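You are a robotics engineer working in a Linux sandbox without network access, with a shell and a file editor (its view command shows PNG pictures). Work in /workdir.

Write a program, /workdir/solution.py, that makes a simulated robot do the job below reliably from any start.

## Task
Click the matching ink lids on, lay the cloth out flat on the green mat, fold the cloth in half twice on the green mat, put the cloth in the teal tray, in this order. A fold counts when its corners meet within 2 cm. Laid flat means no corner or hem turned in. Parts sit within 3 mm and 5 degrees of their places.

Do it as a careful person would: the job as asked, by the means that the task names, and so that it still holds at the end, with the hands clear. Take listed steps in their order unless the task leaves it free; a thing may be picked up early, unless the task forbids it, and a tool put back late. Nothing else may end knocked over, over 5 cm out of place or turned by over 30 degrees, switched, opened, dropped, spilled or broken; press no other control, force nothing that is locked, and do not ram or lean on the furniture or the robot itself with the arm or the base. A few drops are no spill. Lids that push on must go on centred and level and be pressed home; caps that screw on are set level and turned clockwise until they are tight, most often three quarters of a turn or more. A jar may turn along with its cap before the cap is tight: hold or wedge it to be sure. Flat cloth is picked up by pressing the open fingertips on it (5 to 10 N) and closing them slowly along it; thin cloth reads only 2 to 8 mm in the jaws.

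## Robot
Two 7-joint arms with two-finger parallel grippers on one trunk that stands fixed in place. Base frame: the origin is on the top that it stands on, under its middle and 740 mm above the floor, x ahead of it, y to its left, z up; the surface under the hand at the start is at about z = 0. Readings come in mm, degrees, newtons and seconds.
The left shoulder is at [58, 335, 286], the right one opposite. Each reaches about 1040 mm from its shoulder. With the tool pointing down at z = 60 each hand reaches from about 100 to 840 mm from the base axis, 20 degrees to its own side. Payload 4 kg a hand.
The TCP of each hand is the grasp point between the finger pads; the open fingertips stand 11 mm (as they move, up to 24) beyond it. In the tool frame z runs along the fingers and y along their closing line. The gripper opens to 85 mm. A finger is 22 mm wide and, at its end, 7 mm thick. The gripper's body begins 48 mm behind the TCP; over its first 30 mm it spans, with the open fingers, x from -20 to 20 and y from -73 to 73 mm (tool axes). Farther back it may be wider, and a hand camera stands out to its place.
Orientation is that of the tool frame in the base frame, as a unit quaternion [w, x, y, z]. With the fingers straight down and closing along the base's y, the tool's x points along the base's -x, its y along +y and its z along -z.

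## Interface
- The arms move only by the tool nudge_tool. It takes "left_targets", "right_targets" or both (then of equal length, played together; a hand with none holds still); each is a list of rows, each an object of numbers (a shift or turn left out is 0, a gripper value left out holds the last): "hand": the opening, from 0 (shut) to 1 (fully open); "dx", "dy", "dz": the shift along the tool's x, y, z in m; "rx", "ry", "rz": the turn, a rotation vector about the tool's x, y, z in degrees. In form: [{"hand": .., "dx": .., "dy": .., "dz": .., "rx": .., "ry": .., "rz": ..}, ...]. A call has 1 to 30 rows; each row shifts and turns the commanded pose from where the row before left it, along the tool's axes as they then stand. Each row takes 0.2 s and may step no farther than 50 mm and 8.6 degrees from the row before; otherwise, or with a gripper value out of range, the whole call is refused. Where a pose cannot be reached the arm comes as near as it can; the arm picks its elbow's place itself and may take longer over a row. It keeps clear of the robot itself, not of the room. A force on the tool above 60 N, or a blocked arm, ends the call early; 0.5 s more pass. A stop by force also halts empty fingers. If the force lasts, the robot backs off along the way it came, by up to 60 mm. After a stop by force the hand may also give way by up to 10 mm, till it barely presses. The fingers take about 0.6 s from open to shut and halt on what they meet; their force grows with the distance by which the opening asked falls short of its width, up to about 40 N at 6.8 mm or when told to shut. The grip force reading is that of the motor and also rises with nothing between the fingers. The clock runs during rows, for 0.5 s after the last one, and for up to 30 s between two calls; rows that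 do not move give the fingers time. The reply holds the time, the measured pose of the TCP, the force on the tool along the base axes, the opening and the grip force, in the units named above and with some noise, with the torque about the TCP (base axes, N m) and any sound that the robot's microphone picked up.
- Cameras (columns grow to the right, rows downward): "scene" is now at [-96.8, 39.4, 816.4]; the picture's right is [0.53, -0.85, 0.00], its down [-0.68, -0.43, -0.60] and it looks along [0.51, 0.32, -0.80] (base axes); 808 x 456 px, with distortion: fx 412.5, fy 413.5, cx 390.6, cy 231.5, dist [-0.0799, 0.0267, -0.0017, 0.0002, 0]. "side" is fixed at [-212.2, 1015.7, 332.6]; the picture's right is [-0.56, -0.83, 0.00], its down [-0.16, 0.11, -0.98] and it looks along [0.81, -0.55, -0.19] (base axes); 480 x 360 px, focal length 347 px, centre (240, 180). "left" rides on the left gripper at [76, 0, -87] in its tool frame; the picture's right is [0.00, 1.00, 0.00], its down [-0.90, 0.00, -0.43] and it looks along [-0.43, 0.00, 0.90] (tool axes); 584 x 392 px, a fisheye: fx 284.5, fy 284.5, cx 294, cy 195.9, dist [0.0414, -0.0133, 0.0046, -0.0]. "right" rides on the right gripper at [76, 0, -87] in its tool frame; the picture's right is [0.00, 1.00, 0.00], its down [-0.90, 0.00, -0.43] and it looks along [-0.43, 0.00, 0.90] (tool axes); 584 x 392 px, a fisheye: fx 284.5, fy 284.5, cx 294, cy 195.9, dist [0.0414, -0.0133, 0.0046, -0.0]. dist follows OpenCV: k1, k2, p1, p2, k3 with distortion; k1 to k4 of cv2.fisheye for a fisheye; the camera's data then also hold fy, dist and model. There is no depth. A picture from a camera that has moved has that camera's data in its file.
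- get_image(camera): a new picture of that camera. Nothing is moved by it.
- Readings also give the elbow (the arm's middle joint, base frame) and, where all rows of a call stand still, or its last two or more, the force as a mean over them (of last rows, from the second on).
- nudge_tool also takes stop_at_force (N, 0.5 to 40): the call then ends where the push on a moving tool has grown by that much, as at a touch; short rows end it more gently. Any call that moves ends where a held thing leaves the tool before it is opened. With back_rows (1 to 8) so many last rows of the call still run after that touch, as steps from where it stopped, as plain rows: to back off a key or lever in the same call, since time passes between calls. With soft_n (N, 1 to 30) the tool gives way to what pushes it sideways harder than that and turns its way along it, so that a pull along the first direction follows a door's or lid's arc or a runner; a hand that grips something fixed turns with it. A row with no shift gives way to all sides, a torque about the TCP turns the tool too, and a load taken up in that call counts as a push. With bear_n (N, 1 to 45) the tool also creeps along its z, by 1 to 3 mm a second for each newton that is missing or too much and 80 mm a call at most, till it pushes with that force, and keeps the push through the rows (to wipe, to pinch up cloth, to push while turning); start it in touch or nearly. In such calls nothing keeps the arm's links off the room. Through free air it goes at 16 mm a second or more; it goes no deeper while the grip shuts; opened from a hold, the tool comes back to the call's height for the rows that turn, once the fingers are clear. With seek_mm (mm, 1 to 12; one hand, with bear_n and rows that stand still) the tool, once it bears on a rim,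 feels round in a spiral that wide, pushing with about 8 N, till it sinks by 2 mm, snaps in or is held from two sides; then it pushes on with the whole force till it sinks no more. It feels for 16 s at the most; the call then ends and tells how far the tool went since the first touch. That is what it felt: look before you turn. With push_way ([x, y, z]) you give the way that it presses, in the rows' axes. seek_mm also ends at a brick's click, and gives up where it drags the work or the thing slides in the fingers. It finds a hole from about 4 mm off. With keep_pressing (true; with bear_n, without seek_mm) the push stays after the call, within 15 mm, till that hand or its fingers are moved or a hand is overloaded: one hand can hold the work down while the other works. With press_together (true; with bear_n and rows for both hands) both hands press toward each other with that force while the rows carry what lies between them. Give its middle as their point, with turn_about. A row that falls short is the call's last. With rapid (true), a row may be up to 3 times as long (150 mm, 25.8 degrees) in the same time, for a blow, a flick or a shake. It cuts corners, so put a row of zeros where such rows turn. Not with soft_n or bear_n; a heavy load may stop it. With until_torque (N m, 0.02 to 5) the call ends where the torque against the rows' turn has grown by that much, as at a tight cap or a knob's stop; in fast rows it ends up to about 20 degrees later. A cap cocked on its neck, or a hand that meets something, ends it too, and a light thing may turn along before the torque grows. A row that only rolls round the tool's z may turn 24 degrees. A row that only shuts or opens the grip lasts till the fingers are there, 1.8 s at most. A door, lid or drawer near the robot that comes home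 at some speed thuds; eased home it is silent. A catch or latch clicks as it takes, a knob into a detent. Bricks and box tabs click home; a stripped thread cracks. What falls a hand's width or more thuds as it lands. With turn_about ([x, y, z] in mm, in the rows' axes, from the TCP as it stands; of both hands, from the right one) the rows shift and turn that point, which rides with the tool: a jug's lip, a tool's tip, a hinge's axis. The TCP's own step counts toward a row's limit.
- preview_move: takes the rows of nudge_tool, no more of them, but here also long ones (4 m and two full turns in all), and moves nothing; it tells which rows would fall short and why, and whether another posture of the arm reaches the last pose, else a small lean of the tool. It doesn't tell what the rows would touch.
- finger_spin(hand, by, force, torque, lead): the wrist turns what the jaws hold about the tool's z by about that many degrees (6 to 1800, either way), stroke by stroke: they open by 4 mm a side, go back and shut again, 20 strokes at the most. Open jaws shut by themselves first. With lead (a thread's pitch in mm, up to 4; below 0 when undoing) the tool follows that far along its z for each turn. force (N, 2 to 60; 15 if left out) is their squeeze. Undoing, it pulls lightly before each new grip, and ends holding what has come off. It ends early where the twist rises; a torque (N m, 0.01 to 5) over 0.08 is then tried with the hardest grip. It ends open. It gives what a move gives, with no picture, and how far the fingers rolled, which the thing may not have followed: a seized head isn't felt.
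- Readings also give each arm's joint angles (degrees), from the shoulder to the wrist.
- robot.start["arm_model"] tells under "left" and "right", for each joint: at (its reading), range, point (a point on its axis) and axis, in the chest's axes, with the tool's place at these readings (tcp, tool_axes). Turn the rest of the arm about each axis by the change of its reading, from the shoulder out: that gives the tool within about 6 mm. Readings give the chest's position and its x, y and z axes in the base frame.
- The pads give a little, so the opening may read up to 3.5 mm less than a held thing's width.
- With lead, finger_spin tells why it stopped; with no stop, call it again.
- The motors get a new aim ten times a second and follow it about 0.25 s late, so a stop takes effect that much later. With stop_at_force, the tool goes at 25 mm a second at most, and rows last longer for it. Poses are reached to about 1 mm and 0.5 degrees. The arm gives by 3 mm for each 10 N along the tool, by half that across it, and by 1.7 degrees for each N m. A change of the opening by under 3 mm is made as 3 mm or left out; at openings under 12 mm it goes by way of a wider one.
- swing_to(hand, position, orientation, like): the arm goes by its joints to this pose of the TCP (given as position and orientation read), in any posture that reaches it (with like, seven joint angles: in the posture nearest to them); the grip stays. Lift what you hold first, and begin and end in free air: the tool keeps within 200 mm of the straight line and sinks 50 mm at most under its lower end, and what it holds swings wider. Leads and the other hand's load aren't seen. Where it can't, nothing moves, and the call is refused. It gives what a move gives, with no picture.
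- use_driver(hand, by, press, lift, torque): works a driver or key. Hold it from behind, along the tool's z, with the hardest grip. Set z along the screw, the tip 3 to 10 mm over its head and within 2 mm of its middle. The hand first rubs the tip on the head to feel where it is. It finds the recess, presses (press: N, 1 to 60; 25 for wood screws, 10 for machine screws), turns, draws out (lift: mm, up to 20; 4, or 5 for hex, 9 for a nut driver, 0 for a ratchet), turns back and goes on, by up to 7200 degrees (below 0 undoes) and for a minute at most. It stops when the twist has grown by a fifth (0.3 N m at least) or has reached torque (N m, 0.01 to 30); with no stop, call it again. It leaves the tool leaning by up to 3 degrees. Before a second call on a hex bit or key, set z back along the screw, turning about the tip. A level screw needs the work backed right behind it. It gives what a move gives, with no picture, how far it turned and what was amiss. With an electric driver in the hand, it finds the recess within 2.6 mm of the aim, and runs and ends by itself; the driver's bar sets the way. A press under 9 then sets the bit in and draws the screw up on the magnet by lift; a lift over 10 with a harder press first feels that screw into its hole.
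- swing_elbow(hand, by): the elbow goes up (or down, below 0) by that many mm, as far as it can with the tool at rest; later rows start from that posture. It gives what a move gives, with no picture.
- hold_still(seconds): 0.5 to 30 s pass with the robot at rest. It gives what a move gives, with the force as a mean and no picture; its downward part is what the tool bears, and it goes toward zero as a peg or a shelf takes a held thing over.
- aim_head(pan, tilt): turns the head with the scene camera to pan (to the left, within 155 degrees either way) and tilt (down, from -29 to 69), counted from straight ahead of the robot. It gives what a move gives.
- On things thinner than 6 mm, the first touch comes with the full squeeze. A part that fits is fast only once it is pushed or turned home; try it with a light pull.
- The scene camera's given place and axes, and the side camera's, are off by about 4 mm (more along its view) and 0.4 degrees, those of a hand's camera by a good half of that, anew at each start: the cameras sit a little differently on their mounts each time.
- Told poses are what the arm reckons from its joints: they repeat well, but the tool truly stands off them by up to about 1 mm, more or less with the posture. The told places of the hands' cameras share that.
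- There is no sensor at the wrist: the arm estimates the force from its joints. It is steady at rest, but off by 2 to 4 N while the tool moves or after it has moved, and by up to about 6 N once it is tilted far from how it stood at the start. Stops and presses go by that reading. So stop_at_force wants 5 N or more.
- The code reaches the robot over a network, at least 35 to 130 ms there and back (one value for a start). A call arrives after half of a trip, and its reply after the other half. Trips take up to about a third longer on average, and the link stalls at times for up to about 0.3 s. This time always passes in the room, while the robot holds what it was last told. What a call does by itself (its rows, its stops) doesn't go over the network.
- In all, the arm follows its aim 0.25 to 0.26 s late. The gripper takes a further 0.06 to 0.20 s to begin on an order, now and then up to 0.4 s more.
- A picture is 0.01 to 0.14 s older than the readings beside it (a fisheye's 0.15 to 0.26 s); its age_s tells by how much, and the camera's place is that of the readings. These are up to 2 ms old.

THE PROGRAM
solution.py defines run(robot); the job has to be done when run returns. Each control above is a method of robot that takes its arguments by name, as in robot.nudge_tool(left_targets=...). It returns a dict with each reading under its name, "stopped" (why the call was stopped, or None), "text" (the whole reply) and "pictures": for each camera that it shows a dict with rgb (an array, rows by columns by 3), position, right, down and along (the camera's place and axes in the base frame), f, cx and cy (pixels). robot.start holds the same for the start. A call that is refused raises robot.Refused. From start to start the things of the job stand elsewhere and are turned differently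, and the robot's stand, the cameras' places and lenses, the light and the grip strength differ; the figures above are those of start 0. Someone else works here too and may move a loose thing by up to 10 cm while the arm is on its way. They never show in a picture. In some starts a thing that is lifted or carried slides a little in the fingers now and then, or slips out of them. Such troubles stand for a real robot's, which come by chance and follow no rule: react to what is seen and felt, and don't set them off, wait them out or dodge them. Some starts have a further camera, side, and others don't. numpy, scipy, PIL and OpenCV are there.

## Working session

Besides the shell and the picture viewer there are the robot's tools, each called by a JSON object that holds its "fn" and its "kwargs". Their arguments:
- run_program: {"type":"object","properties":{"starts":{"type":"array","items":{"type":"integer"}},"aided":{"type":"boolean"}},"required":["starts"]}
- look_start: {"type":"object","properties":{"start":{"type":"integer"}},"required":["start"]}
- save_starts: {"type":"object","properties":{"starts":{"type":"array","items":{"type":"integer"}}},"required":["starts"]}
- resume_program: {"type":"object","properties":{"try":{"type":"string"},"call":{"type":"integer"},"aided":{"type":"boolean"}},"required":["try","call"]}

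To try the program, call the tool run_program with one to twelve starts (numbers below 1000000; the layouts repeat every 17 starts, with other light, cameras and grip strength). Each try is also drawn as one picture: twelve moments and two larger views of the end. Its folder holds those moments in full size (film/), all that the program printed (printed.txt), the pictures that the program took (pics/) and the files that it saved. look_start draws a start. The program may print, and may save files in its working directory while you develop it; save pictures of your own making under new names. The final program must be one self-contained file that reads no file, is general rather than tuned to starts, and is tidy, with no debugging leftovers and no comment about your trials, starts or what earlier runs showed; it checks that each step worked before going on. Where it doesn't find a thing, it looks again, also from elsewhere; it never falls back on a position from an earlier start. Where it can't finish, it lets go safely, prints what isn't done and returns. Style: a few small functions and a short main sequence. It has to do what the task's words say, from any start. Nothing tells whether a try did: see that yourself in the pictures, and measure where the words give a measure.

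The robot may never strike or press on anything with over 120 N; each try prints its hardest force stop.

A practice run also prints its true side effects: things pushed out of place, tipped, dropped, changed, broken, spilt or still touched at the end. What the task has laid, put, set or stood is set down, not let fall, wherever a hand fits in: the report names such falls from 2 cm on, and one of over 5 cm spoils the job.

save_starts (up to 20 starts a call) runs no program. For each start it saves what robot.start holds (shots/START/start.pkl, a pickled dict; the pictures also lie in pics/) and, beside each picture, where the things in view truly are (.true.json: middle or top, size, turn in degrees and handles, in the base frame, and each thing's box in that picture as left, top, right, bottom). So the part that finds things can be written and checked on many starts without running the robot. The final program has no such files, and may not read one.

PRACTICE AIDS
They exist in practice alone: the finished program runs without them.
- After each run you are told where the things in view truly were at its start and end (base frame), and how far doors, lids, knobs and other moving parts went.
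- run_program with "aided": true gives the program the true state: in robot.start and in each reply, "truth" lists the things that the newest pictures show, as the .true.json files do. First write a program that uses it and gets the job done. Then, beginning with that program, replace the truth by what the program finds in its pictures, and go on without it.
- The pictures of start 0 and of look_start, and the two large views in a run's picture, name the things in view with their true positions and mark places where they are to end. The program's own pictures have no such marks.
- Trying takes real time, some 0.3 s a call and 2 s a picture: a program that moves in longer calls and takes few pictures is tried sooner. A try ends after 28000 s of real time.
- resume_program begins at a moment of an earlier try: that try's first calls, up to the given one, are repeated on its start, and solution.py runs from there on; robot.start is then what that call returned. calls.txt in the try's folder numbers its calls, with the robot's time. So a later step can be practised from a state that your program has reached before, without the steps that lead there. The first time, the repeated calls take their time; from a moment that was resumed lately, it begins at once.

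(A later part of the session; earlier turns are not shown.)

```bash
cd /workdir; cat dev/cloth.py
```

```text
# ---------------------------------------------------------------- looking round

CAMERA = (76, 0, -87)                        # a hand's camera, in the tool frame
PARKED = pose((330, -200), 220, 20)          # where the right hand waits
CLOTH = np.array([275., 312.])               # the cloth's sides, mm


def look_down(arms, xy, yaw, height):
    """A picture from the left hand's camera that has xy in the middle of its clear part."""
    for tilt in range(10, 60, 2):
        eye = np.r_[xy - height * np.tan(np.radians(tilt - 9.5)) * way(yaw), height]
        p = np.r_[eye - attitude(yaw, tilt).apply(CAMERA), yaw, tilt, 0]
        if reaches(L, p):
            break
    arms.raise_elbows()
    arms.insist({L: (p, 85), R: (PARKED, 85)})
    return arms.look(L)


def find_green(arms, name, near, z, sides):
    """Look for the mat or the tray near a place, then beside it, and measure it from above."""
    for aside in (0, 120, -120):
        far = look_down(arms, near + way(135) * aside, 45, 450)
        for picture in (far, None):
            rough = green_thing(picture or arms.look('scene'), near, z, sides)
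            close = rough and green_thing(look_down(arms, rough.middle, rough.yaw, 450), rough.middle, z, sides)
            if close:
                return close
    raise Trouble(f'the {name} cannot be found')


def find_cloth(arms, mat, near, height=470, z=4):
    """Look for the cloth near a place, then elsewhere, till it is seen whole."""
    for xy in (near, mat.middle, mat.at(-300, -130), mat.at(0, -230), mat.at(-500, -100)):
        for _ in range(2):
            view = View(look_down(arms, xy, mat.yaw, height), xy, 300, z, 1.5)
            mask = cloth_mask(view, mat)
            if mask is None:
                break
            cloth = Cloth(view, mask)
            log('   cloth', mat.own(cloth.middle), f'{100 * cloth.area / CLOTH.prod():.0f}', cloth.whole, mat.own(cloth.corners()))  #DBG
            if cloth.whole and gap(cloth.middle, xy) < 120:
                return cloth
            xy, height = cloth.middle, 500
    raise Trouble('the cloth cannot be found')


# ---------------------------------------------------------------- the block of ink pads

def find_block(arms, near):
    for aside in (0, 60, -60):
        ink = ink_things(look_down(arms, near + aside * way(135), 45, 400), LID_ON_PAD[1][1])
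        if ink:
            return Frame(ink.middle, ink.yaw, BLOCK)
    raise Trouble('the block of ink pads cannot be found')


def move_block(arms, block, goal):
    """Take the block by its long sides and set it down with its middle at goal, turned as it was."""
    for _ in range(4):
        yaw = 20 + wrap(block.yaw - 20, 180)
        tilt = min(over(L, xy, 0, yaw)[4] for xy in (block.middle, goal))
        at = lambda xy, z, opening: (over(L, xy, z - sink(opening), yaw, tilt), opening)
        arms.go(L, at(block.middle, 70, 85))
        if arms.go(L, at(block.middle, 40, 85)) and arms.go(L, at(block.middle, 4, 85), step=5, stop_at_force=10):
            arms.go(L, at(block.middle, 3, 58), at(block.middle, 3, 58))
            arms.go(L, (arms.aim[L], 0))
            held = arms.aim[L]
            shift = np.r_[goal - block.middle, 0, 0, 0, 0]
            if abs(arms.opening(L) - BLOCK[1]) < 6:
                arms.go(L, held + [0, 0, 8, 0, 0, 0], held + shift + [0, 0, 8, 0, 0, 0], step=20)
                arms.go(L, raised(arms.aim[L] - [0, 0, 11, 0, 0, 0], 0), step=2, stop_at_force=10)
        arms.go(L, (arms.aim[L], 85))
        arms.go(L, raised(arms.aim[L], 100))
        block = find_block(arms, goal)
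        if gap(block.middle, goal) < 12:
            return block
    raise Trouble('the block of ink pads could not be moved')


def clear_mat(arms, mat, block, cloth):
    """If the block stands on the mat, set it beside it; returns where the block is then."""
    if mat.outside(rectangle(block.middle, block.yaw, *BLOCK)).min() > 5:
        return block
    spots = [mat.at(-mat.size[0] / 2 - a, b) for a in (125, 165) for b in (80, 110, 50)]
    return move_block(arms, block, max(spots, key=lambda xy: min(Frame(xy, block.yaw, BLOCK).outside(cloth.outline).min(), 50)))


# ---------------------------------------------------------------- handling cloth

PRESS = 8                                    # how far the fingertips are aimed into what they press on, mm
WALL = -325                                  # the hands stay to the left of this, in the mat's axes


def sink(opening):
    """How much higher the fingertips stand when open than when shut."""
    return 13 * (opening / 85) ** 2.4


def over(hand, xy, z, yaw, tilt=0, roll=0):
    """The pose with the shut fingertips' lowest edge at xy, z, as near that tilt as the arm reaches."""
    poses = (pose(xy, z + 11 * abs(np.sin(np.radians(t))), yaw, t, roll) for t in sorted(range(-60, 75), key=lambda t: abs(t - tilt)))
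    return next((p for p in poses if reaches(hand, p)), pose(xy, z, yaw, 30))


def turned_to(xy, z, turn, opening):
    """The pose of a tool so turned that has the lowest corner of its fingertips at xy, z."""
    low = np.abs(turn.as_matrix()[2, :2]) @ (11, opening / 2 + 6)
    yaw, pitch, roll = turn.as_euler('ZYX', degrees=True)
    return pose(xy, z + low - sink(opening), yaw, -pitch, wrap(roll - 180))


def leaning(hand, xy, z, yaw, opening=0, least=0):
    """The goal with the fingertips at xy, z, the tool leaning away from the shoulder as far as the reach asks."""
    axis = np.r_[way((45 if least else heading(xy - SHOULDER[hand][:2])) - 90), 0]
    for lean in range(least, 80):
        p = turned_to(xy, z, Rotation.from_rotvec(axis * lean, degrees=True) * attitude(yaw, 0), opening)
        if np.linalg.norm(wrist(hand, p)) <= REACH[1]:
            break
    return p, opening


def held(hand, xy, z, bar, splay=0, lean=0, opening=0):
    """The goal with the fingertips' lowest corner at xy, z: tilted along the bar, then leant about it as the reach asks."""
    for angle in sorted(range(-70, 70), key=lambda angle: abs(angle - lean)) + [lean]:
        turn = Rotation.from_rotvec(np.r_[way(bar), 0] * -angle, degrees=True) * attitude(bar, splay)
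        p = turned_to(xy, z, turn, opening)
        if reaches(hand, p):
            break
    return p, opening


class Grip:
    """The fingertips of one hand on the cloth: where they meet, with which yaw and tilt, and from which opening."""

    def __init__(self, hand, xy, yaw, tilt=0, opening=50, floor=2):
        self.hand, self.xy, self.yaw, self.opening, self.floor = hand, xy, yaw, opening, floor
        self.tilt = over(hand, xy, floor - 15, yaw, tilt)[4]

    def at(self, z, opening=0, shift=0, roll=0):
        """The goal that has the fingertips so high above the floor, and shifted so far."""
        return over(self.hand, self.xy + shift, self.floor + z - sink(opening), self.yaw, self.tilt, roll), opening

    def closing(self, share, z=-PRESS):
        """The goal with this share of the opening left."""
        return self.at(z, share * self.opening if share > 0.25 else 0)


def pinch(arms, grips):
    """Press the open fingertips on the cloth and close them along it; true if all hands hold cloth."""
    at = lambda share, z=-PRESS: {g.hand: g.closing(share, z) for g in grips}
    if arms.halted(at(1, 110), at(1, 50)) or arms.halted(at(1, 14), at(1), step=25):
        return False
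    log('NOTE', [arms.reading[g.hand + '_force'] for g in grips])  #DBG
    arms.insist(*map(at, np.linspace(0.9, 0, 10)))
    log('GRIP', [(arms.opening(g.hand), g.tilt) for g in grips])  #DBG
    return holds_cloth(arms, grips)


def holds_cloth(arms, grips):
    return all(1 < arms.opening(g.hand) < 20 for g in grips)


def unpinch(arms, grips):
    """Undo a pinch: press down, open the fingertips along the cloth and lift them."""
    stages = [{g.hand: g.closing(share) for g in grips} for share in np.linspace(0.3, 1, 8)]
    if not arms.halted({g.hand: g.closing(0) for g in grips}, step=15):
        arms.insist(stages[0])
        arms.move(*stages[1:])
    let_go(arms, [g.hand for g in grips], grips[0].opening)


def let_go(arms, hands, opening):
    arms.insist({hand: (arms.aim[hand], opening) for hand in hands})
    arms.insist({hand: raised(arms.aim[hand], 130) for hand in hands}, step=30)


def drag(arms, mat, strokes):
    """Slide the cloth under the shut fingertips; strokes has a start and a shift for each hand used."""
    grips = {}
    for hand, (start, shift) in strokes.items():
        yaw = mat.yaw if len(strokes) > 1 else heading(start - SHOULDER[hand][:2])
        grips[Grip(hand, start, yaw, over(hand, start + shift, -4, yaw)[4], floor=0)] = shift
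    at = lambda share, z: {g.hand: g.at(z + 2 * (mat.outside(g.xy + share * shift) < 5), 0, share * shift) for g, shift in grips.items()}
    if not (arms.halted(at(0, 110), at(0, 45)) or arms.halted(at(0, 8), at(0, -0.5), step=20)):
        arms.move(*(at(share, -0.5) for share in (0.25, 0.5, 0.75, 1)), step=10)
    arms.insist({hand: raised(arms.aim[hand], 80) for hand in strokes})


# ---------------------------------------------------------------- laying the cloth out

def off_block(xy, yaw, block):
    """The place nearest xy at which the open fingers don't touch the block."""
    while block.outside(rectangle(xy, yaw, 22, 66)).min() < 6:
        xy = xy + 2 * unit(xy - block.at(np.clip(block.own(xy)[0], -80, 80), 0))
    return xy


def facing(cloth, mat, ends):
    """The way that a side of the cloth faces, as the nearest of the mat's own axes."""
    out = way(heading(ends[1] - ends[0]) + 90)
    a, b = mat.axes @ out * np.sign(out @ (np.mean(ends, 0) - cloth.middle))
    return np.array([np.sign(a), 0] if abs(a) > abs(b) else [0, np.sign(b)])


def clear_grip(mat, block, hand, xy, yaw, tilt):
    """A grip near xy that keeps the fingers off the block and the wrist off the wall."""
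    a, b = mat.own(off_block(xy, yaw, block))
    xy = mat.at(a, max(b, WALL))
    for turn in np.linspace(wrap(yaw - mat.yaw), 0, 10):
        grip = Grip(hand, xy, mat.yaw + turn, tilt, P['opening'], 2 * (mat.outside(xy) < 0))
        if mat.own((wrist(hand, grip.at(0)[0]) + SHOULDER[hand])[:2])[1] > WALL - 1:
            break
    return grip


def spread(arms, mat, block, ends, out, span):
    """Take the cloth at the ends of a side, let it hang and draw it out flat the way that side faces.

    A side that runs along the mat is drawn across the mat; one that runs across it, along the free table beside it.
    """
    along = np.abs(out[::-1])
    ends = dict(zip((R, L), sorted(ends, key=lambda xy: mat.own(xy) @ along)))
    turn = wrap(heading(ends[L] - ends[R]) - heading(along @ mat.axes))
    lane = np.clip(mat.own(rectangle(block.middle, block.yaw, *BLOCK))[:, 1].min() - 175, -180, -140)
    finish = {(0, 1): (span / 2 - 145, 165), (0, -1): (span / 2 - 145, -190), (-1, 0): (-520, lane), (1, 0): (-230, lane)}[tuple(out)]
    place = lambda hand, back, span: mat.at(*(finish - back * out + (1 if hand == L else -1) * span / 2 * along))
    yaws = {R: mat.yaw, L: mat.yaw + 45 * along[1]}
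    tilts = {hand: over(hand, place(hand, 0, span), -10, yaws[hand], 15 * along[0])[4] for hand in yaws}
    grips = [clear_grip(mat, block, hand, xy, yaws[hand] + turn, min(tilts[hand], P['tilt'])) for hand, xy in ends.items()]
    hang = lambda back, z, span: {hand: over(hand, place(hand, back, span), z, yaws[hand], tilts[hand]) for hand in yaws}
    if not pinch(arms, grips):
        return let_go(arms, yaws, 50)
    slack = min(max(gap(*ends.values()), 170), span)
    apart = (slack - gap(*ends.values())) / 2 * unit(ends[L] - ends[R])
    arms.move({g.hand: g.at(130, 0, apart if g.hand == L else -apart) for g in grips}, step=35)
    if not holds_cloth(arms, grips):
        log('NOTE lost at first lift')  #DBG
        arms.insist({g.hand: g.at(15) for g in grips}, step=25)
        return let_go(arms, yaws, 50)
    arms.insist(hang(200, 325, slack), hang(320, 325, slack), step=35)
    if not arms.move(hang(320, 325, span), step=4, stop_at_force=7):
        span = gap(arms.tip(L), arms.tip(R)) - 25
    log('SPAN', span)  #DBG
    arms.raise_elbows()
    arms.insist(hang(300, 270, span), hang(90, 55, span), hang(0, 12, span), step=30)
    unpinch(arms, [Grip(hand, place(hand, 0, span), yaws[hand], tilts[hand], P['release'], 2 * (out[1] > 0)) for hand in yaws])


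def best_side(cloth, mat, last):
    """The side to take next: with square corners, in reach, and not the one that was just held."""
    corners = cloth.corners()

    def merit(ends):
        out = facing(cloth, mat, ends)
        reach = min(over(R, xy, -10, mat.yaw)[4] for xy in ends) <= 55 and mat.own(ends)[:, 1].min() > WALL - 30
        worth = sum(map(cloth.squareness, ends)) + 0.15 * abs(out[1]) - 0.3 * (out @ last > 0) + 2 * reach
        log('   side', out, np.array([cloth.squareness(e) * 100 for e in ends]), gap(*ends), round(worth, 2))  #DBG
        return worth

    return max((corners[[i - 1, i]] for i in range(4)), key=merit)


def flat_frame(cloth, mat):
    """The rectangle that the cloth would cover if its straight hems stayed where they are."""
    def misfit(p):
        outside = Frame(p[:2], p[2], size).outside(cloth.outline[::3])
        return np.sum(np.maximum(outside - 2, 0) / 3 - 1 / (1 + (outside / 4) ** 2))

    around = Frame.round(cloth.outline, mat.yaw)
    size = CLOTH if around.size[0] < 296 else CLOTH[::-1]
    fits = [optimize.minimize(misfit, np.r_[around.at(*(size - around.size) / 2 * sign), around.yaw], method='Powell')
            for sign in product((-1, 1), repeat=2)]
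    best = min(fits, key=lambda fit: fit.fun).x
    return Frame(best[:2], best[2], size)


def flaws(cloth, frame):
    """Where the outline falls short of the flat cloth's: by how much, the place and the way out; worst first."""
    found = []
    for a, b in product((-1, 0, 1), repeat=2):
        if a or b:
            ideal, outward = frame.at(*frame.size / 2 * (a, b)), unit(np.array([a, b]) @ frame.axes)
            edge = cloth.outline[gap(cloth.outline, ideal).argmin()]
            found.append(((ideal - edge) @ outward - 3 * abs(a * b), edge, outward))
    return sorted(found, key=lambda flaw: -flaw[0])


def lies_flat(cloth):
    """Whether the outline is four straight hems of their full lengths."""
    corners = cloth.corners()
    sides = gap(corners, np.roll(corners, 1, 0))
    short = min((np.tile(size, 2) - sides).max() for size in (CLOTH, CLOTH[::-1]))
    bent = max(abs(cv2.pointPolygonTest(np.float32(corners), tuple(map(float, xy)), True)) for xy in cloth.outline[::3])
    log('   flat?', sides, short, bent)  #DBG
    return short < 14 and bent < 11


def place_for(frame, mat):
    """Where on the mat the flat cloth belongs: at its near right corner, which both hands reach best."""
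    return Frame(mat.at(*(frame.size - mat.size) / 2 + (22, 20)), mat.yaw, frame.size)


def in_place(cloth, mat):
    own = mat.own(cloth.corners())
    return mat.outside(cloth.outline).max() < -5 and np.sort(own[:, 0])[1] < -145


def pull_onto_mat(arms, mat, cloth, frame):
    """Pull the cloth to its place by the side that faces that way; a hem tucked under behind rolls out."""
    goal = place_for(frame, mat)
    a, b = mat.own(goal.middle) - mat.own(frame.middle)
    if abs(b) > 0.7 * abs(a) or abs(a) < 15:
        places = {hand: (frame.size / 2 - 18) * (end, np.sign(b)) for hand, end in ((R, -1), (L, 1))}
        tips = {hand: cloth.outline[gap(cloth.outline, frame.at(*place * 1.2)).argmin()] for hand, place in places.items()}
        drag(arms, mat, {hand: (cloth.within(tips[hand], 22), goal.at(*place) - frame.at(*place)) for hand, place in places.items()})
    else:
        edge = cloth.outline[gap(cloth.outline, frame.at(np.sign(a) * frame.size[0] / 2, 0)).argmin()]
        drag(arms, mat, {L: (cloth.within(edge, 14), np.array([a, b]) @ mat.axes)})


def smooth(arms, mat, cloth):
    """Pull the cloth to its place and stroke out what falls short, for as long as that helps."""
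    worst = np.inf
    for _ in range(P['rounds']):
        flat = lies_flat(cloth)
        if cloth.area < 0.62 * CLOTH.prod() or mat.outside(cloth.middle) > 0 or flat and in_place(cloth, mat):
            break
        frame = flat_frame(cloth, mat)
        found = flaws(cloth, frame)
        log('FLAWS', mat.own(frame.middle), frame.yaw - mat.yaw, frame.size, [(round(f[0]), frame.own(frame.middle + f[2]).round().astype(int).tolist()) for f in found])  #DBG
        if flat or gap(frame.middle, place_for(frame, mat).middle) > 40:
            pull_onto_mat(arms, mat, cloth, frame)
        elif found[0][0] > worst - 2:
            break
        else:
            worst = found[0][0]
            for short, edge, outward in found[:2]:
                if short > max(5, worst / 2):
                    drag(arms, mat, {L: (edge - 14 * outward, (short + 6) * outward)})
        cloth = find_cloth(arms, mat, mat.middle)
    return cloth


def lay_flat(arms, mat, block, cloth):
    out = np.zeros(2)
    for _ in range(P['passes']):
        if cloth.area < 0.42 * CLOTH.prod():
            side = cloth.horns()
            ends, span = [cloth.within(end, 22) for end in side], 230
            out = facing(cloth, mat, side)
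        else:
            side = best_side(cloth, mat, out)
            out = facing(cloth, mat, side)
            along = unit(side[1] - side[0])
            inward = way(heading(along) + 90)
            ends = side + P['inset'] * inward + [18 * along, -18 * along]
            span = CLOTH[int(gap(*side) > 290)] - 36 - P['slack']
        log('PASS', out, [mat.own(e).round().tolist() for e in ends])  #DBG
        spread(arms, mat, block, ends, out, span)
        cloth = smooth(arms, mat, find_cloth(arms, mat, mat.at(-10, 50 * out[1]) if out[1] else mat.at(-390, -170)))
        if lies_flat(cloth) and in_place(cloth, mat):
            return cloth
    raise Trouble('the cloth does not lie flat')


# ---------------------------------------------------------------- folding

def peek(arms, what):  #DBG
    if P.get('peek'): arms.look('side'); report(arms, 'PEEK ' + what)  #DBG


def report(arms, what):  #DBG
    if 'cloth' not in arms.truth: return log(what)  #DBG
    k, m = np.array(arms.truth['cloth']['own_corners'], float), Frame(np.array(arms.truth['green mat']['top'][:2]), 45, (380, 360))  #DBG
    d = gap(k[:, None], k[None]); pairs = min(((d[0, 1], d[2, 3]), (d[0, 3], d[1, 2])), key=max)  #DBG
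    log(what, np.c_[m.own(k[:, :2]), k[:, 2]].round().astype(int).tolist(), 'pairs', np.array(pairs).round(), 'all', round(d.max()), 'open', arms.truth['cloth']['lies_open'])  #DBG


def named_corners(cloth, mat):
    """The corners of the outline: near right, far right, far left, near left."""
    corners = cloth.corners()
    return np.roll(corners, -mat.own(corners).sum(1).argmin(), 0)


def midline(cloth, mat):
    """The middles of the near and the far side, the yaw from one to the other and half the cloth's width."""
    c = named_corners(cloth, mat)
    near, far = (c[0] + c[3]) / 2, (c[1] + c[2]) / 2
    return near, far, heading(far - near), gap(c[0] + c[1], c[2] + c[3]) / 4


def fold_first(arms, mat, cloth):
    """Lift the cloth by its midline, so that its halves hang together, and lay it down with the crease nearest."""
    near, far, yaw, half = midline(cloth, mat)
    grips = [Grip(R, near + P['in1R'] * way(yaw), yaw), Grip(L, far - P['in1L'] * way(yaw), yaw)]
    span, drop, end = gap(grips[0].xy, grips[1].xy), half - 25, 37 - mat.size[0] / 2

    def at(a, z, turn=90, least=0, opening=0):
        bar = mat.yaw + turn
        return {hand: leaning(hand, mat.at(a, 0) + side * span / 2 * way(bar), z, bar, opening, least)
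                for hand, side in ((R, -1), (L, 1))}

    if not pinch(arms, grips):
        return unpinch(arms, grips)
    arms.insist({g.hand: g.at(drop + 35) for g in grips}, step=30)
    arms.insist(at(-30, drop + 35, 30), at(-30, drop + 35, 60), at(end + drop + 22, drop + 25), step=30)
    peek(arms, 'hang1')  #DBG
    arms.insist(at(end + drop + 15, drop + 8), at(end + drop - 25, drop - 10), at(end + 45, 50, least=30),
                at(end + 10, 16, least=45), at(end, 8, least=45), step=16)
    arms.insist(at(end, 8, least=45, opening=18))
    arms.insist(at(end - 22, 30, least=45, opening=18), at(end - 22, 120, least=30, opening=18), step=15)


def raise_tent(arms, near, far, yaw):
    """Pinch the middle of the crease and lift it, till both layers stand as an arch between the other hand's fingers."""
    crease = Grip(R, near + P['in2R'] * way(yaw), yaw, 31, 54, 4)
    hems = Grip(L, far - P['in2L'] * way(yaw), yaw, -14, 58, 0)
    arms.go(L, hems.closing(1, 110))
    if not pinch(arms, [crease]):
        return False
    arms.go(L, hems.closing(1, 40), hems.closing(1, 12), step=25)
    arms.insist(*({R: held(R, crease.xy + 10 * share * way(yaw), 48 * share, yaw, 31 + 25 * share)} for share in (0.5, 1)), step=12)
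    if P.get('peek'): arms.look(L)  #DBG
    arms.insist(*({L: hems.closing(share, 12)} for share in (0.85, 0.7, 0.55, 0.4, 0.3, 0, 0)))
    log('GRIP', arms.opening(R), arms.opening(L))  #DBG
    for _ in range(3):
        if arms.opening(L) > 6:
            arms.insist({L: hems.at(12, 20)})
            arms.insist({L: hems.at(12)})
            log('GRIP again', arms.opening(L))  #DBG
    if P.get('peek'): arms.look(L)  #DBG
    return holds_cloth(arms, [crease, hems])


def fold_second(arms, mat, strip):
    """Lift the strip by its midline, so that its halves hang together, and lay it down with the new crease on the right."""
    near, far, yaw, half = midline(strip, mat)
    depth, splay = {R: 25, L: 38}, {R: 34, L: 0}
    if not raise_tent(arms, near, far, yaw):
        return let_go(arms, (L, R), 50)
    apex = {hand: arms.tip(hand) - attitude(*arms.pose(hand)[3:]).apply([0, 0, depth[hand]]) for hand in depth}
    span = gap(apex[R], apex[L]) - depth[R] * np.sin(np.radians(splay[R]))
    log('NOTE span', span)  #DBG

    def at(hem, out, up, z=0, lean=-15, opening=0):
        places = {hand: mat.at(mat.own(near)[0] + 15 + span * (hand == L), hem - out * (half - depth[hand])) for hand in depth}
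        return {hand: held(hand, xy, 2 + z + up * (half - depth[hand]), mat.yaw, splay[hand], lean, opening) for hand, xy in places.items()}

    here = mat.own((near + far) / 2)[1]
    arms.insist(at(here, 0, 1, -45, 0), step=12)
    arms.insist(at(here, 0, 1, 25, 0), at(150, 0, 1, 25, -10), step=25)
    peek(arms, 'hang2')  #DBG
    arms.insist(at(150, 0, 1, 8, -10), at(120, 0.2, 0.9), at(100, 0.6, 0.58), at(90, 0.9, 0.2), at(90, 1, 0, 6), step=14)
    arms.insist(at(90, 1, 0, 6, opening=24))
    arms.insist(at(78, 1, 0, 50, opening=24), at(75, 1, 0, 120, opening=24), step=15)


def is_folded(cloth, times):
    """Whether the outline is the rectangle of the cloth folded so often."""
    corners = cloth.corners()
    sides = gap(corners, np.roll(corners, 1, 0))
    sizes = [size / (2, times) for size in (CLOTH, CLOTH[::-1])]
    off = min((sides - np.tile(np.roll(size, i), 2) for size in sizes for i in (0, 1)), key=lambda d: np.abs(d).max())
    bent = max(abs(cv2.pointPolygonTest(np.float32(corners), tuple(map(float, xy)), True)) for xy in cloth.outline[::3])
    log('VERDICT', times, sides, off, bent, gap(corners[0], corners[2]) - gap(corners[1], corners[3]), cloth.area / CLOTH.prod() * 100)  #DBG
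    return np.abs(off).max() < 25 and bent < 20


# ---------------------------------------------------------------- into the tray

def slide_into_tray(arms, mat, tray, packet):
    """Take the packet by its crease and draw it, lying, over the rim like a sledge."""
    c = named_corners(packet, mat)
    yaw = heading(c[1] - c[0])
    nose = (c[0] + c[1]) / 2 + 8 * way(yaw + 90)
    at = lambda xy, z, bar, opening=0: {L: held(L, xy, z, bar, 0, -15, opening)}
    arms.move(*(at(nose, z, yaw, 44) for z in (110, 40, 5)), step=25)
    if P.get('peek'): arms.look(L)  #DBG
    arms.insist(*(at(nose, z, yaw, opening) for z, opening in ((5, 36), (5, 28), (6, 20), (7, 0), (7, 0))))
    log('GRIP', arms.opening(L))  #DBG
    if P.get('peek'): arms.look(L)  #DBG
    if arms.opening(L) < 1:
        return let_go(arms, [L], 44)
    pivot, bar = nose + 110 * way(yaw + 90), tray.yaw + 90
    arms.insist(*(at(pivot + (110 + t / 3) * way(yaw - 90 + t), 22, yaw + t) for t in range(0, 91, 15)), step=20)
    arms.insist(at(tray.at(-190, 0), 25, bar), at(tray.at(-140, 0), 48, bar), step=20)
    peek(arms, 'rim')  #DBG
    arms.insist(at(tray.at(-40, 0), 48, bar), at(tray.at(15, 0), 35, bar), at(tray.at(38, 0), 16, bar), step=15)
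    arms.insist(at(tray.at(38, 0), 16, bar, 20))
    arms.insist(at(tray.at(50, 0), 35, bar, 20), at(tray.at(45, 0), 100, bar, 20), step=12)
```

```bash
cd /workdir; cat dev/table.py; cat dev/m2.py; cat dev/w2.py; cat dev/build.sh
```

```text
# ---------------------------------------------------------------- mat, tray and cloth in pictures

class Frame:
    """A level rectangle. Its own axes: a along yaw, b to the left of that."""

    def __init__(self, middle, yaw, size):
        self.middle, self.yaw, self.size = np.asarray(middle, float), yaw, np.asarray(size, float)
        self.axes = np.array([way(yaw), way(yaw + 90)])

    @classmethod
    def round(cls, points, yaw):
        """The smallest rectangle round the points, its first axis within 45 degrees of yaw."""
        yaw += wrap(cv2.minAreaRect(np.float32(points))[2] - yaw, 90)
        own = points @ np.array([way(yaw), way(yaw + 90)]).T
        low, high = own.min(0), own.max(0)
        return cls((low + high) / 2 @ np.array([way(yaw), way(yaw + 90)]), yaw, high - low)

    def at(self, a, b):
        return self.middle + np.array([a, b]) @ self.axes

    def own(self, xy):
        return (xy - self.middle) @ self.axes.T

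    def outside(self, xy):
        """How far points lie outside the rectangle; below 0 within it."""
        return (np.abs(self.own(xy)) - self.size / 2).max(-1)


def green_thing(picture, near, z, sides):
    """The green or teal rectangle with sides in that range whose top is at height z, or None."""
    view = View(picture, near, 450, z, 2.0)
    green = view.seen & (view.redness < -0.1) & (view.blueness > 1.3 * view.redness)
    for least in (21, 3):
        for part in view.blobs(view.tidied(green, 5, least), 3e3, 2e5):
            frame = Frame.round(view.xy[part], heading(view.xy[part].mean(0)))
            if sides[0] < frame.size.min() and frame.size.max() < sides[1]:
                log('   green', frame.middle, frame.yaw, frame.size)  #DBG
                return frame


def cloth_mask(view, mat):
    """The largest pale patch on the table that has neither the wood's colour nor the mat's."""
    a, b = np.moveaxis(mat.own(view.xy), 2, 0)
    table = view.seen & (b < mat.size[1] / 2 + 20) & (b > -400) & (a < 440)
    chroma = np.dstack([view.redness, view.blueness])
    wood = np.median(chroma[table & view.coloured('wood')], 0)
    green = table & (view.redness < -0.15)
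    green = np.median(chroma[green], 0) if green.sum() > 500 else wood - (0.6, -0.2)
    pale = table & (view.blueness > 0.6 * wood[1]) & (view.redness > 0.4 * green[0]) & (view.redness < wood[0] + 0.1)
    core = view.blobs(view.tidied(pale & (view.blueness < 0.15), 1, 25), 3000, 2e5)
    if not core:
        return None
    off = gap(chroma, np.median(chroma[core[0]], 0))
    mask = table & (off < np.minimum(0.6 * gap(chroma, wood), gap(chroma, green))) & (off < 0.3)
    labels, _ = ndimage.label(ndimage.binary_fill_holes(view.tidied(view.tidied(mask, 1, 5), 5, 9)))
    mask = labels == np.bincount(labels[core[0] & (labels > 0)], minlength=2).argmax()
    beyond = mat.outside(view.xy)
    return mask & (beyond < -4) if (mask & (beyond > 0)).sum() * view.grain ** 2 < 600 else mask


class Cloth:
    """The outline of the cloth as seen from above."""

    def __init__(self, view, mask):
        self.view, self.mask = view, mask
        line = max(cv2.findContours(mask.astype(np.uint8), cv2.RETR_EXTERNAL, cv2.CHAIN_APPROX_NONE)[0], key=len)[:, 0]
        self.outline = view.xy[line[:, 1], line[:, 0]]
        self.middle, self.area = view.xy[mask].mean(0), mask.sum() * view.grain ** 2
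        self.whole = not (ndimage.binary_dilation(mask, iterations=3) & ~ndimage.binary_erosion(view.seen)).any()

    def within(self, tip, depth):
        """The place on the cloth so far in from a tip of its outline."""
        near = self.view.xy[self.mask & (gap(self.view.xy, tip) < 45)]
        return tip + depth * unit(near.mean(0) - tip)

    def squareness(self, tip):
        """How well the outline at a tip matches a square corner, from 0 to 1."""
        inward = heading(self.within(tip, 1) - tip)
        rays = self.view.xy - (tip - 3 * way(inward))
        near = np.linalg.norm(rays, axis=2) < 70
        wedge = (rays @ way(inward - 45) > 0) & (rays @ way(inward + 45) > 0)
        return (near & wedge & self.mask).sum() / (near & (wedge | self.mask)).sum()

    def corners(self):
        """The four points of the outline that span most, counterclockwise."""
        hull = cv2.approxPolyDP(cv2.convexHull(np.float32(self.outline)), 2, True)[:, 0]
        return np.array(max(combinations(hull, 4), key=lambda four: cv2.contourArea(np.array(four))), float)

    def horns(self):
        """The two tips on either side of the deepest bay of the outline."""
        ends = np.sort(cv2.convexHull(np.float32(self.outline), returnPoints=False)[:, 0])
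        stretches = [self.outline.take(range(i, j + 1), 0, mode='wrap') for i, j in zip(ends, [*ends[1:], ends[0] + len(self.outline)])]
        depth = lambda s: np.abs((s - s[0]) @ way(heading(s[-1] - s[0]) + 90)).max()
        bay = max(stretches, key=lambda s: depth(s) + min(gap(s[0], s[-1]) - 130, 0))
        return bay[[0, -1]]


P = {}
def run(robot):
    arms = Arms(robot)
    pick = lambda *v: v[arms.rng.integers(len(v))]
    P.update(passes=6, rounds=6, inset=18, opening=46, slack=17, tilt=25, release=60, peek=True, in1R=20, in1L=14, in2R=15, in2L=28)
    P['show'] = ()
    log('PARAM', P)
    try:
        mat = find_green(arms, 'mat', way(45) * 850, 2, (300, 460))
        tray = find_green(arms, 'tray', mat.at(300, 0), 26, (170, 270))
        block = find_block(arms, mat.at(-260, 70))
        cloth = find_cloth(arms, mat, mat.at(-300, -130), 430, 8)
        block = clear_mat(arms, mat, block, cloth)
        cloth = lay_flat(arms, mat, block, cloth)
        report(arms, 'STAGE FLAT')
        fold_first(arms, mat, cloth)
        strip = find_cloth(arms, mat, mat.at(-90, 0), 400, 6)
        report(arms, 'STAGE STRIP')
        arms.look('side')
        if not is_folded(strip, 1): raise Trouble('strip')
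        fold_second(arms, mat, strip)
        packet = find_cloth(arms, mat, mat.at(-90, 30), 330, 8)
        report(arms, 'STAGE PACKET')
        arms.look('side')
        if not is_folded(packet, 2): raise Trouble('packet')
        slide_into_tray(arms, mat, tray, packet)
        look_down(arms, tray.middle, mat.yaw, 400)
        report(arms, 'STAGE TRAY')
    except Trouble as t:
        log('FAILED', t)


P = dict(peek=True, in1R=20, in1L=14)
def fold_first(arms, mat, cloth):
    near, far, yaw, half = midline(cloth, mat)
    grips = [Grip(R, near + P['in1R'] * way(yaw), yaw), Grip(L, far - P['in1L'] * way(yaw), yaw)]
    span, drop, end = gap(grips[0].xy, grips[1].xy), half - 25, 37 - mat.size[0] / 2

    def at(a, z, turn=90, least=0, opening=0, b=0):
        bar = mat.yaw + turn
        return {hand: leaning(hand, mat.at(a, b) + side * span / 2 * way(bar), z, bar, opening, least)
                for hand, side in ((R, -1), (L, 1))}

    if not pinch(arms, grips):
        return unpinch(arms, grips)
    peek(arms, 'pinched')
    arms.insist({g.hand: g.at(drop + 35) for g in grips}, step=30)
    peek(arms, 'up')
    arms.insist(at(-30, drop + 35, 30), at(-30, drop + 35, 60), at(end + drop + 22, drop + 25), step=30)
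    peek(arms, 'hang1')  #DBG
    arms.insist(at(end + drop + 15, drop + 8), at(end + drop - 25, drop - 10), at(end + 45, 50, least=30),
                at(end + 10, 16, least=45), at(end, 8, least=45), step=16)
    peek(arms, 'down')
    b = 248 - 14 - span / 2
    arms.insist(at(end, 10, least=45, b=b), step=15)
    peek(arms, 'slid')
    arms.insist(at(end, 8, least=45, opening=18, b=b))
    arms.insist(at(end - 22, 30, least=45, opening=18, b=b), at(end - 22, 120, least=30, opening=18, b=b), step=15)

def run(robot):
    global PRESS
    arms = Arms(robot); arms.look('scene')
    mat = Frame(np.array(arms.truth['green mat']['top'][:2]), 45, (380, 360))
    cloth = find_cloth(arms, mat, mat.middle)
    report(arms, 'STAGE')
    PRESS = 14
    Grip.closing.__defaults__ = (-14,)
    fold_first(arms, mat, cloth)
    look_down(arms, mat.at(-90, 110), mat.yaw, 400)
    report(arms, 'STAGE STRIP'); arms.look('side')
cd /workdir; cat dev/core.py dev/vision.py dev/lids.py dev/table.py dev/cloth.py "$@" > solution.py; python3 -m py_compile solution.py && wc -l solution.py
```

```bash
cd /workdir; cat dev/vision.py; cat dev/seq.py; sed -n 1,200p dev/stage.py; ls runs 2>/dev/null | tail -3; ls | head -50
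```

```text
# ---------------------------------------------------------------- seeing

HUES = {'red': (-28, 28, 0.28), 'green': (-143, -100, 0.12), 'blue': (115, 185, 0.12),
        'mat': (-178, -143, 0.2), 'wood': (-100, -32, 0.17)}   # from, to, least saturation


def project(picture, points):
    """The pixels at which a picture shows these points; NaN for those behind the camera."""
    rays = np.asarray(points, float) - picture['position']
    x, y, z = (rays @ np.asarray(picture[axis]) for axis in ('right', 'down', 'along'))
    k = list(picture.get('dist', [0] * 5))
    z = np.where(z > 1, z, np.nan)
    if picture.get('model') == 'fisheye':
        r = np.hypot(x, y) + 1e-9
        t = np.arctan2(r, z)
        scale = t * np.polyval([*k[3::-1], 1], t * t) / r
        u, v = x * scale, y * scale
    else:
        x, y = x / z, y / z
        r2 = np.where(x * x + y * y < 3, x * x + y * y, np.nan)
        scale = np.polyval([k[4], k[1], k[0], 1], r2)
        u = x * scale + 2 * k[2] * x * y + k[3] * (r2 + 2 * x * x)
        v = y * scale + 2 * k[3] * x * y + k[2] * (r2 + 2 * y * y)
    return picture['cx'] + picture['f'] * u, picture['cy'] + picture.get('fy', picture['f']) * v


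class View:
    """A picture redrawn as a map of the level plane at height z, round a centre."""

    def __init__(self, picture, centre, half, z, grain=1.0):
        self.eye, self.z, self.grain = np.asarray(picture['position'], float), z, grain
        self.origin = np.asarray(centre[:2], float) - half
        ticks = np.arange(0, 2 * half, grain)
        self.xy = self.origin + np.dstack(np.meshgrid(ticks, ticks))
        u, v = project(picture, np.dstack([self.xy, np.full(self.xy.shape[:2], z)]))
        u, v = (np.nan_to_num(c, nan=-9).astype(np.float32) for c in (u, v))
        rgb = cv2.GaussianBlur(picture['rgb'].astype(np.float32), (0, 0), 0.6)
        self.rgb = cv2.remap(rgb, u, v, cv2.INTER_LINEAR)
        self.seen = (u > 1) & (v > 1) & (u < rgb.shape[1] - 2) & (v < rgb.shape[0] - 2)
        if picture.get('model') == 'fisheye':
            du, dv = (u - picture['cx']) / picture['f'], (v - picture['cy']) / picture['f']
            self.seen &= (np.hypot(du, dv) < 1.03) & ((dv < 0.11) | ((abs(du) < 0.28) & (dv < 0.5)))
        r, self.light, b = np.moveaxis(np.log(self.rgb + 4), 2, 0)
        self.redness, self.blueness = r - self.light, b - self.light

    def coloured(self, name):
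        low, high, least = HUES[name]
        hue = np.degrees(np.arctan2(self.blueness, self.redness))
        return (self.seen & ((hue - low) % 360 < high - low) & (self.rgb.max(2) > 25)
                & (np.hypot(self.redness, self.blueness) > least))

    def disc(self, diameter):
        return cv2.getStructuringElement(cv2.MORPH_ELLIPSE, (int(diameter / self.grain) | 1,) * 2)

    def tidied(self, mask, bridge, least):
        """The mask without gaps under bridge mm and without parts thinner than least mm."""
        mask = cv2.morphologyEx(mask.astype(np.uint8), cv2.MORPH_CLOSE, self.disc(bridge))
        return cv2.morphologyEx(mask, cv2.MORPH_OPEN, self.disc(least)) > 0

    def blobs(self, mask, smallest, largest):
        """The connected parts of a mask whose area in square mm is in the range, large ones first."""
        labels, count = ndimage.label(mask)
        areas = np.bincount(labels.ravel(), minlength=count + 1) * self.grain ** 2
        return [labels == i for i in np.argsort(-areas) if i and smallest <= areas[i] <= largest]

    def at(self, mask, xy):
        """The values of a map at these places."""
        col, line = np.moveaxis((np.asarray(xy) - self.origin) / self.grain, -1, 0)
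        return ndimage.map_coordinates(mask.astype(np.float32), [np.atleast_1d(line), np.atleast_1d(col)], order=1)

    def drawn(self, xy, z):
        """Where the map shows a point that is at height z."""
        return self.eye[:2] + (xy - self.eye[:2]) * (self.eye[2] - self.z) / (self.eye[2] - z)

    def inside(self, points):
        """How far each place of the map lies within the hull of the points, in mm."""
        hull = cv2.convexHull(np.float32(points))[:, 0]
        sides = np.roll(hull, -1, 0) - hull
        inward = sides[:, ::-1] * [-1, 1] / (np.linalg.norm(sides, axis=1, keepdims=True) + 1e-9)
        return (self.xy @ inward.T - (hull * inward).sum(1)).min(2)


def rectangle(centre, yaw, length, width):
    return np.array([centre + a * length / 2 * way(yaw) + b * width / 2 * way(yaw + 90)
                     for a, b in ((1, 1), (-1, 1), (-1, -1), (1, -1))])
# python3 dev/seq.py SIZE run... : all looks of resumed runs (close left looks show the fingertips); prints the PEEK/STAGE/GRIP lines
import pickle,cv2,numpy as np,sys,glob,re
sys.path.insert(0,'/workdir/dev'); from geo import project
from top import top
S=int(sys.argv[1]); rows=[]
def crop(f):
    pic,truth,rd=pickle.load(open(f,'rb')); c=truth['cloth']
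    if f.endswith(('left.pkl','right.pkl')):
        if pic['position'][2]>300: return cv2.resize(top(f,170,340/S),(S,S))
        im=pic['rgb'][:,:,::-1].copy(); uv=project(pic,np.array(c['own_corners'],float))
        for i,q in enumerate(uv):
            if np.all(np.abs(q)<2000): pt=tuple(q.round().astype(int).tolist()); cv2.circle(im,pt,1,(0,0,255),-1); cv2.putText(im,str(i),(pt[0]+4,pt[1]),0,0.35,(0,0,255),1)
        im=cv2.resize(im[110:350,174:414] if pic['position'][2]<190 else im[0:392,98:490],(S,S),interpolation=cv2.INTER_CUBIC)
    else:
        uv=project(pic,np.array(c['own_corners']+[c['centre']],float)); m=uv[-1]
        rr=max(np.abs(uv-m).max()*1.3,55); s=S/(2*rr)
        im=cv2.warpAffine(pic['rgb'][:,:,::-1],np.array([[s,0,S/2-s*m[0]],[0,s,S/2-s*m[1]]]),(S,S),flags=cv2.INTER_CUBIC)
        for i,q in enumerate(uv[:4]):
            pt=tuple(((q-m)*s+S/2).astype(int).tolist()); cv2.circle(im,pt,2,(0,0,255),-1); cv2.putText(im,str(i),(pt[0]+4,pt[1]),0,0.45,(0,0,255),1)
    cv2.putText(im,f[5:8]+' '+f.split('look')[1][:-4],(4,14),0,0.45,(0,255,255),1); return im
n=1800//S
for r in sys.argv[2:]:
    d=glob.glob(f'runs/{r}*')[0]
    for l in open(d+'/log.txt'):
        if re.match('PEEK|STAGE|GRIP|FAILED|NOTE',l): print(l.rstrip().replace('np.float64','').replace(', ',','))
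        elif 'stopped in' in l or 'leant' in l or 'short' in l: print(l[:8],l[l.index("['") if "['" in l else l.index('["'):][:170])
        elif 'resync' in l: print(l.rstrip())
    ims=[crop(f) for f in sorted(glob.glob(d+'/look*')) if not f.endswith('001_scene.pkl')]
    ims+=[ims[0]*0]*(-len(ims)%n); rows+=[np.hstack(ims[i:i+n]) for i in range(0,len(ims),n)]
cv2.imwrite('/tmp/a.png',np.vstack(rows))
# python3 dev/stage.py RUN SIZE 'from-regex' 'to-regex' [starts] : one row per start, looks between two log marks (last occurrence of from)
import pickle,cv2,numpy as np,sys,glob,re
sys.path.insert(0,'/workdir/dev'); from geo import project
from top import top
run,S,a,b=sys.argv[1],int(sys.argv[2]),sys.argv[3],sys.argv[4]
dirs=[f'runs/{run}_start{s}' for s in sys.argv[5].split(',')] if len(sys.argv)>5 and sys.argv[5]!='-' else sorted(glob.glob(f'runs/{run}_*'),key=lambda d:int(d.split('start')[1]))
half=int(sys.argv[6]) if len(sys.argv)>6 else 190
back=int(sys.argv[7]) if len(sys.argv)>7 else 1
def crop(f):
    pic,truth,rd=pickle.load(open(f,'rb')); c=truth['cloth']
    if f.endswith(('left.pkl','right.pkl')):
        if pic['position'][2]>300: return cv2.resize(top(f,half,2*half/S),(S,S))
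        im=pic['rgb'][:,:,::-1].copy(); uv=project(pic,np.array(c['own_corners'],float))
        for i,q in enumerate(uv):
            if np.all(np.abs(q)<2000): pt=tuple(q.round().astype(int).tolist()); cv2.circle(im,pt,1,(0,0,255),-1)
        im=cv2.resize(im[110:350,174:414] if pic['position'][2]<190 else im[0:392,98:490],(S,S),interpolation=cv2.INTER_CUBIC)
    else:
        uv=project(pic,np.array(c['own_corners']+[c['centre']],float)); m=uv[-1]
        rr=max(np.abs(uv-m).max()*1.3,55); s=S/(2*rr)
        im=cv2.warpAffine(pic['rgb'][:,:,::-1],np.array([[s,0,S/2-s*m[0]],[0,s,S/2-s*m[1]]]),(S,S),flags=cv2.INTER_CUBIC)
        for i,q in enumerate(uv[:4]):
            pt=tuple(((q-m)*s+S/2).astype(int).tolist()); cv2.circle(im,pt,2,(0,0,255),-1); cv2.putText(im,str(i),(pt[0]+4,pt[1]),0,0.45,(0,0,255),1)
    cv2.putText(im,f.split('/')[1][9:]+' '+f.split('look')[1][:-4],(4,14),0,0.45,(0,255,255),1); return im
rows=[]
for d in dirs:
    ls=open(d+'/log.txt').read().split('\n'); st=[i for i,l in enumerate(ls) if re.match(a,l)]
    if not st: continue
    i=st[0]; j=next((k for k in range(i+1,len(ls)) if re.match(b,ls[k])),len(ls))
    pics=[(k,m) for k,l in enumerate(ls) for m in [re.match(r'\[(\d+)\] picture (\w+)',l)] if m]
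    pre=[m for k,m in pics if k<i]
    sel=(pre[-back:] if back else [])+[m for k,m in pics if i<=k<=j]
    rows.append([crop(f'{d}/look{int(m.group(1)):03d}_{m.group(2)}.pkl') for m in sel])
W=1800//S; n=min(max(map(len,rows)),W); per=max(1,W//n); blank=rows[0][0]*0
rows=[r[k:k+n] for r in rows for k in range(0,max(len(r),1),n)]
rows=[r+[blank]*(n-len(r)) for r in rows]
while len(rows)%per: rows.append([blank]*n)
cv2.imwrite('/tmp/a.png',np.vstack([np.hstack(sum(rows[i:i+per],[])) for i in range(0,len(rows),per)]))
082_start8
082_start9
083_start8
__pycache__
dev
pics
runs
shots
solution.py
start0
```

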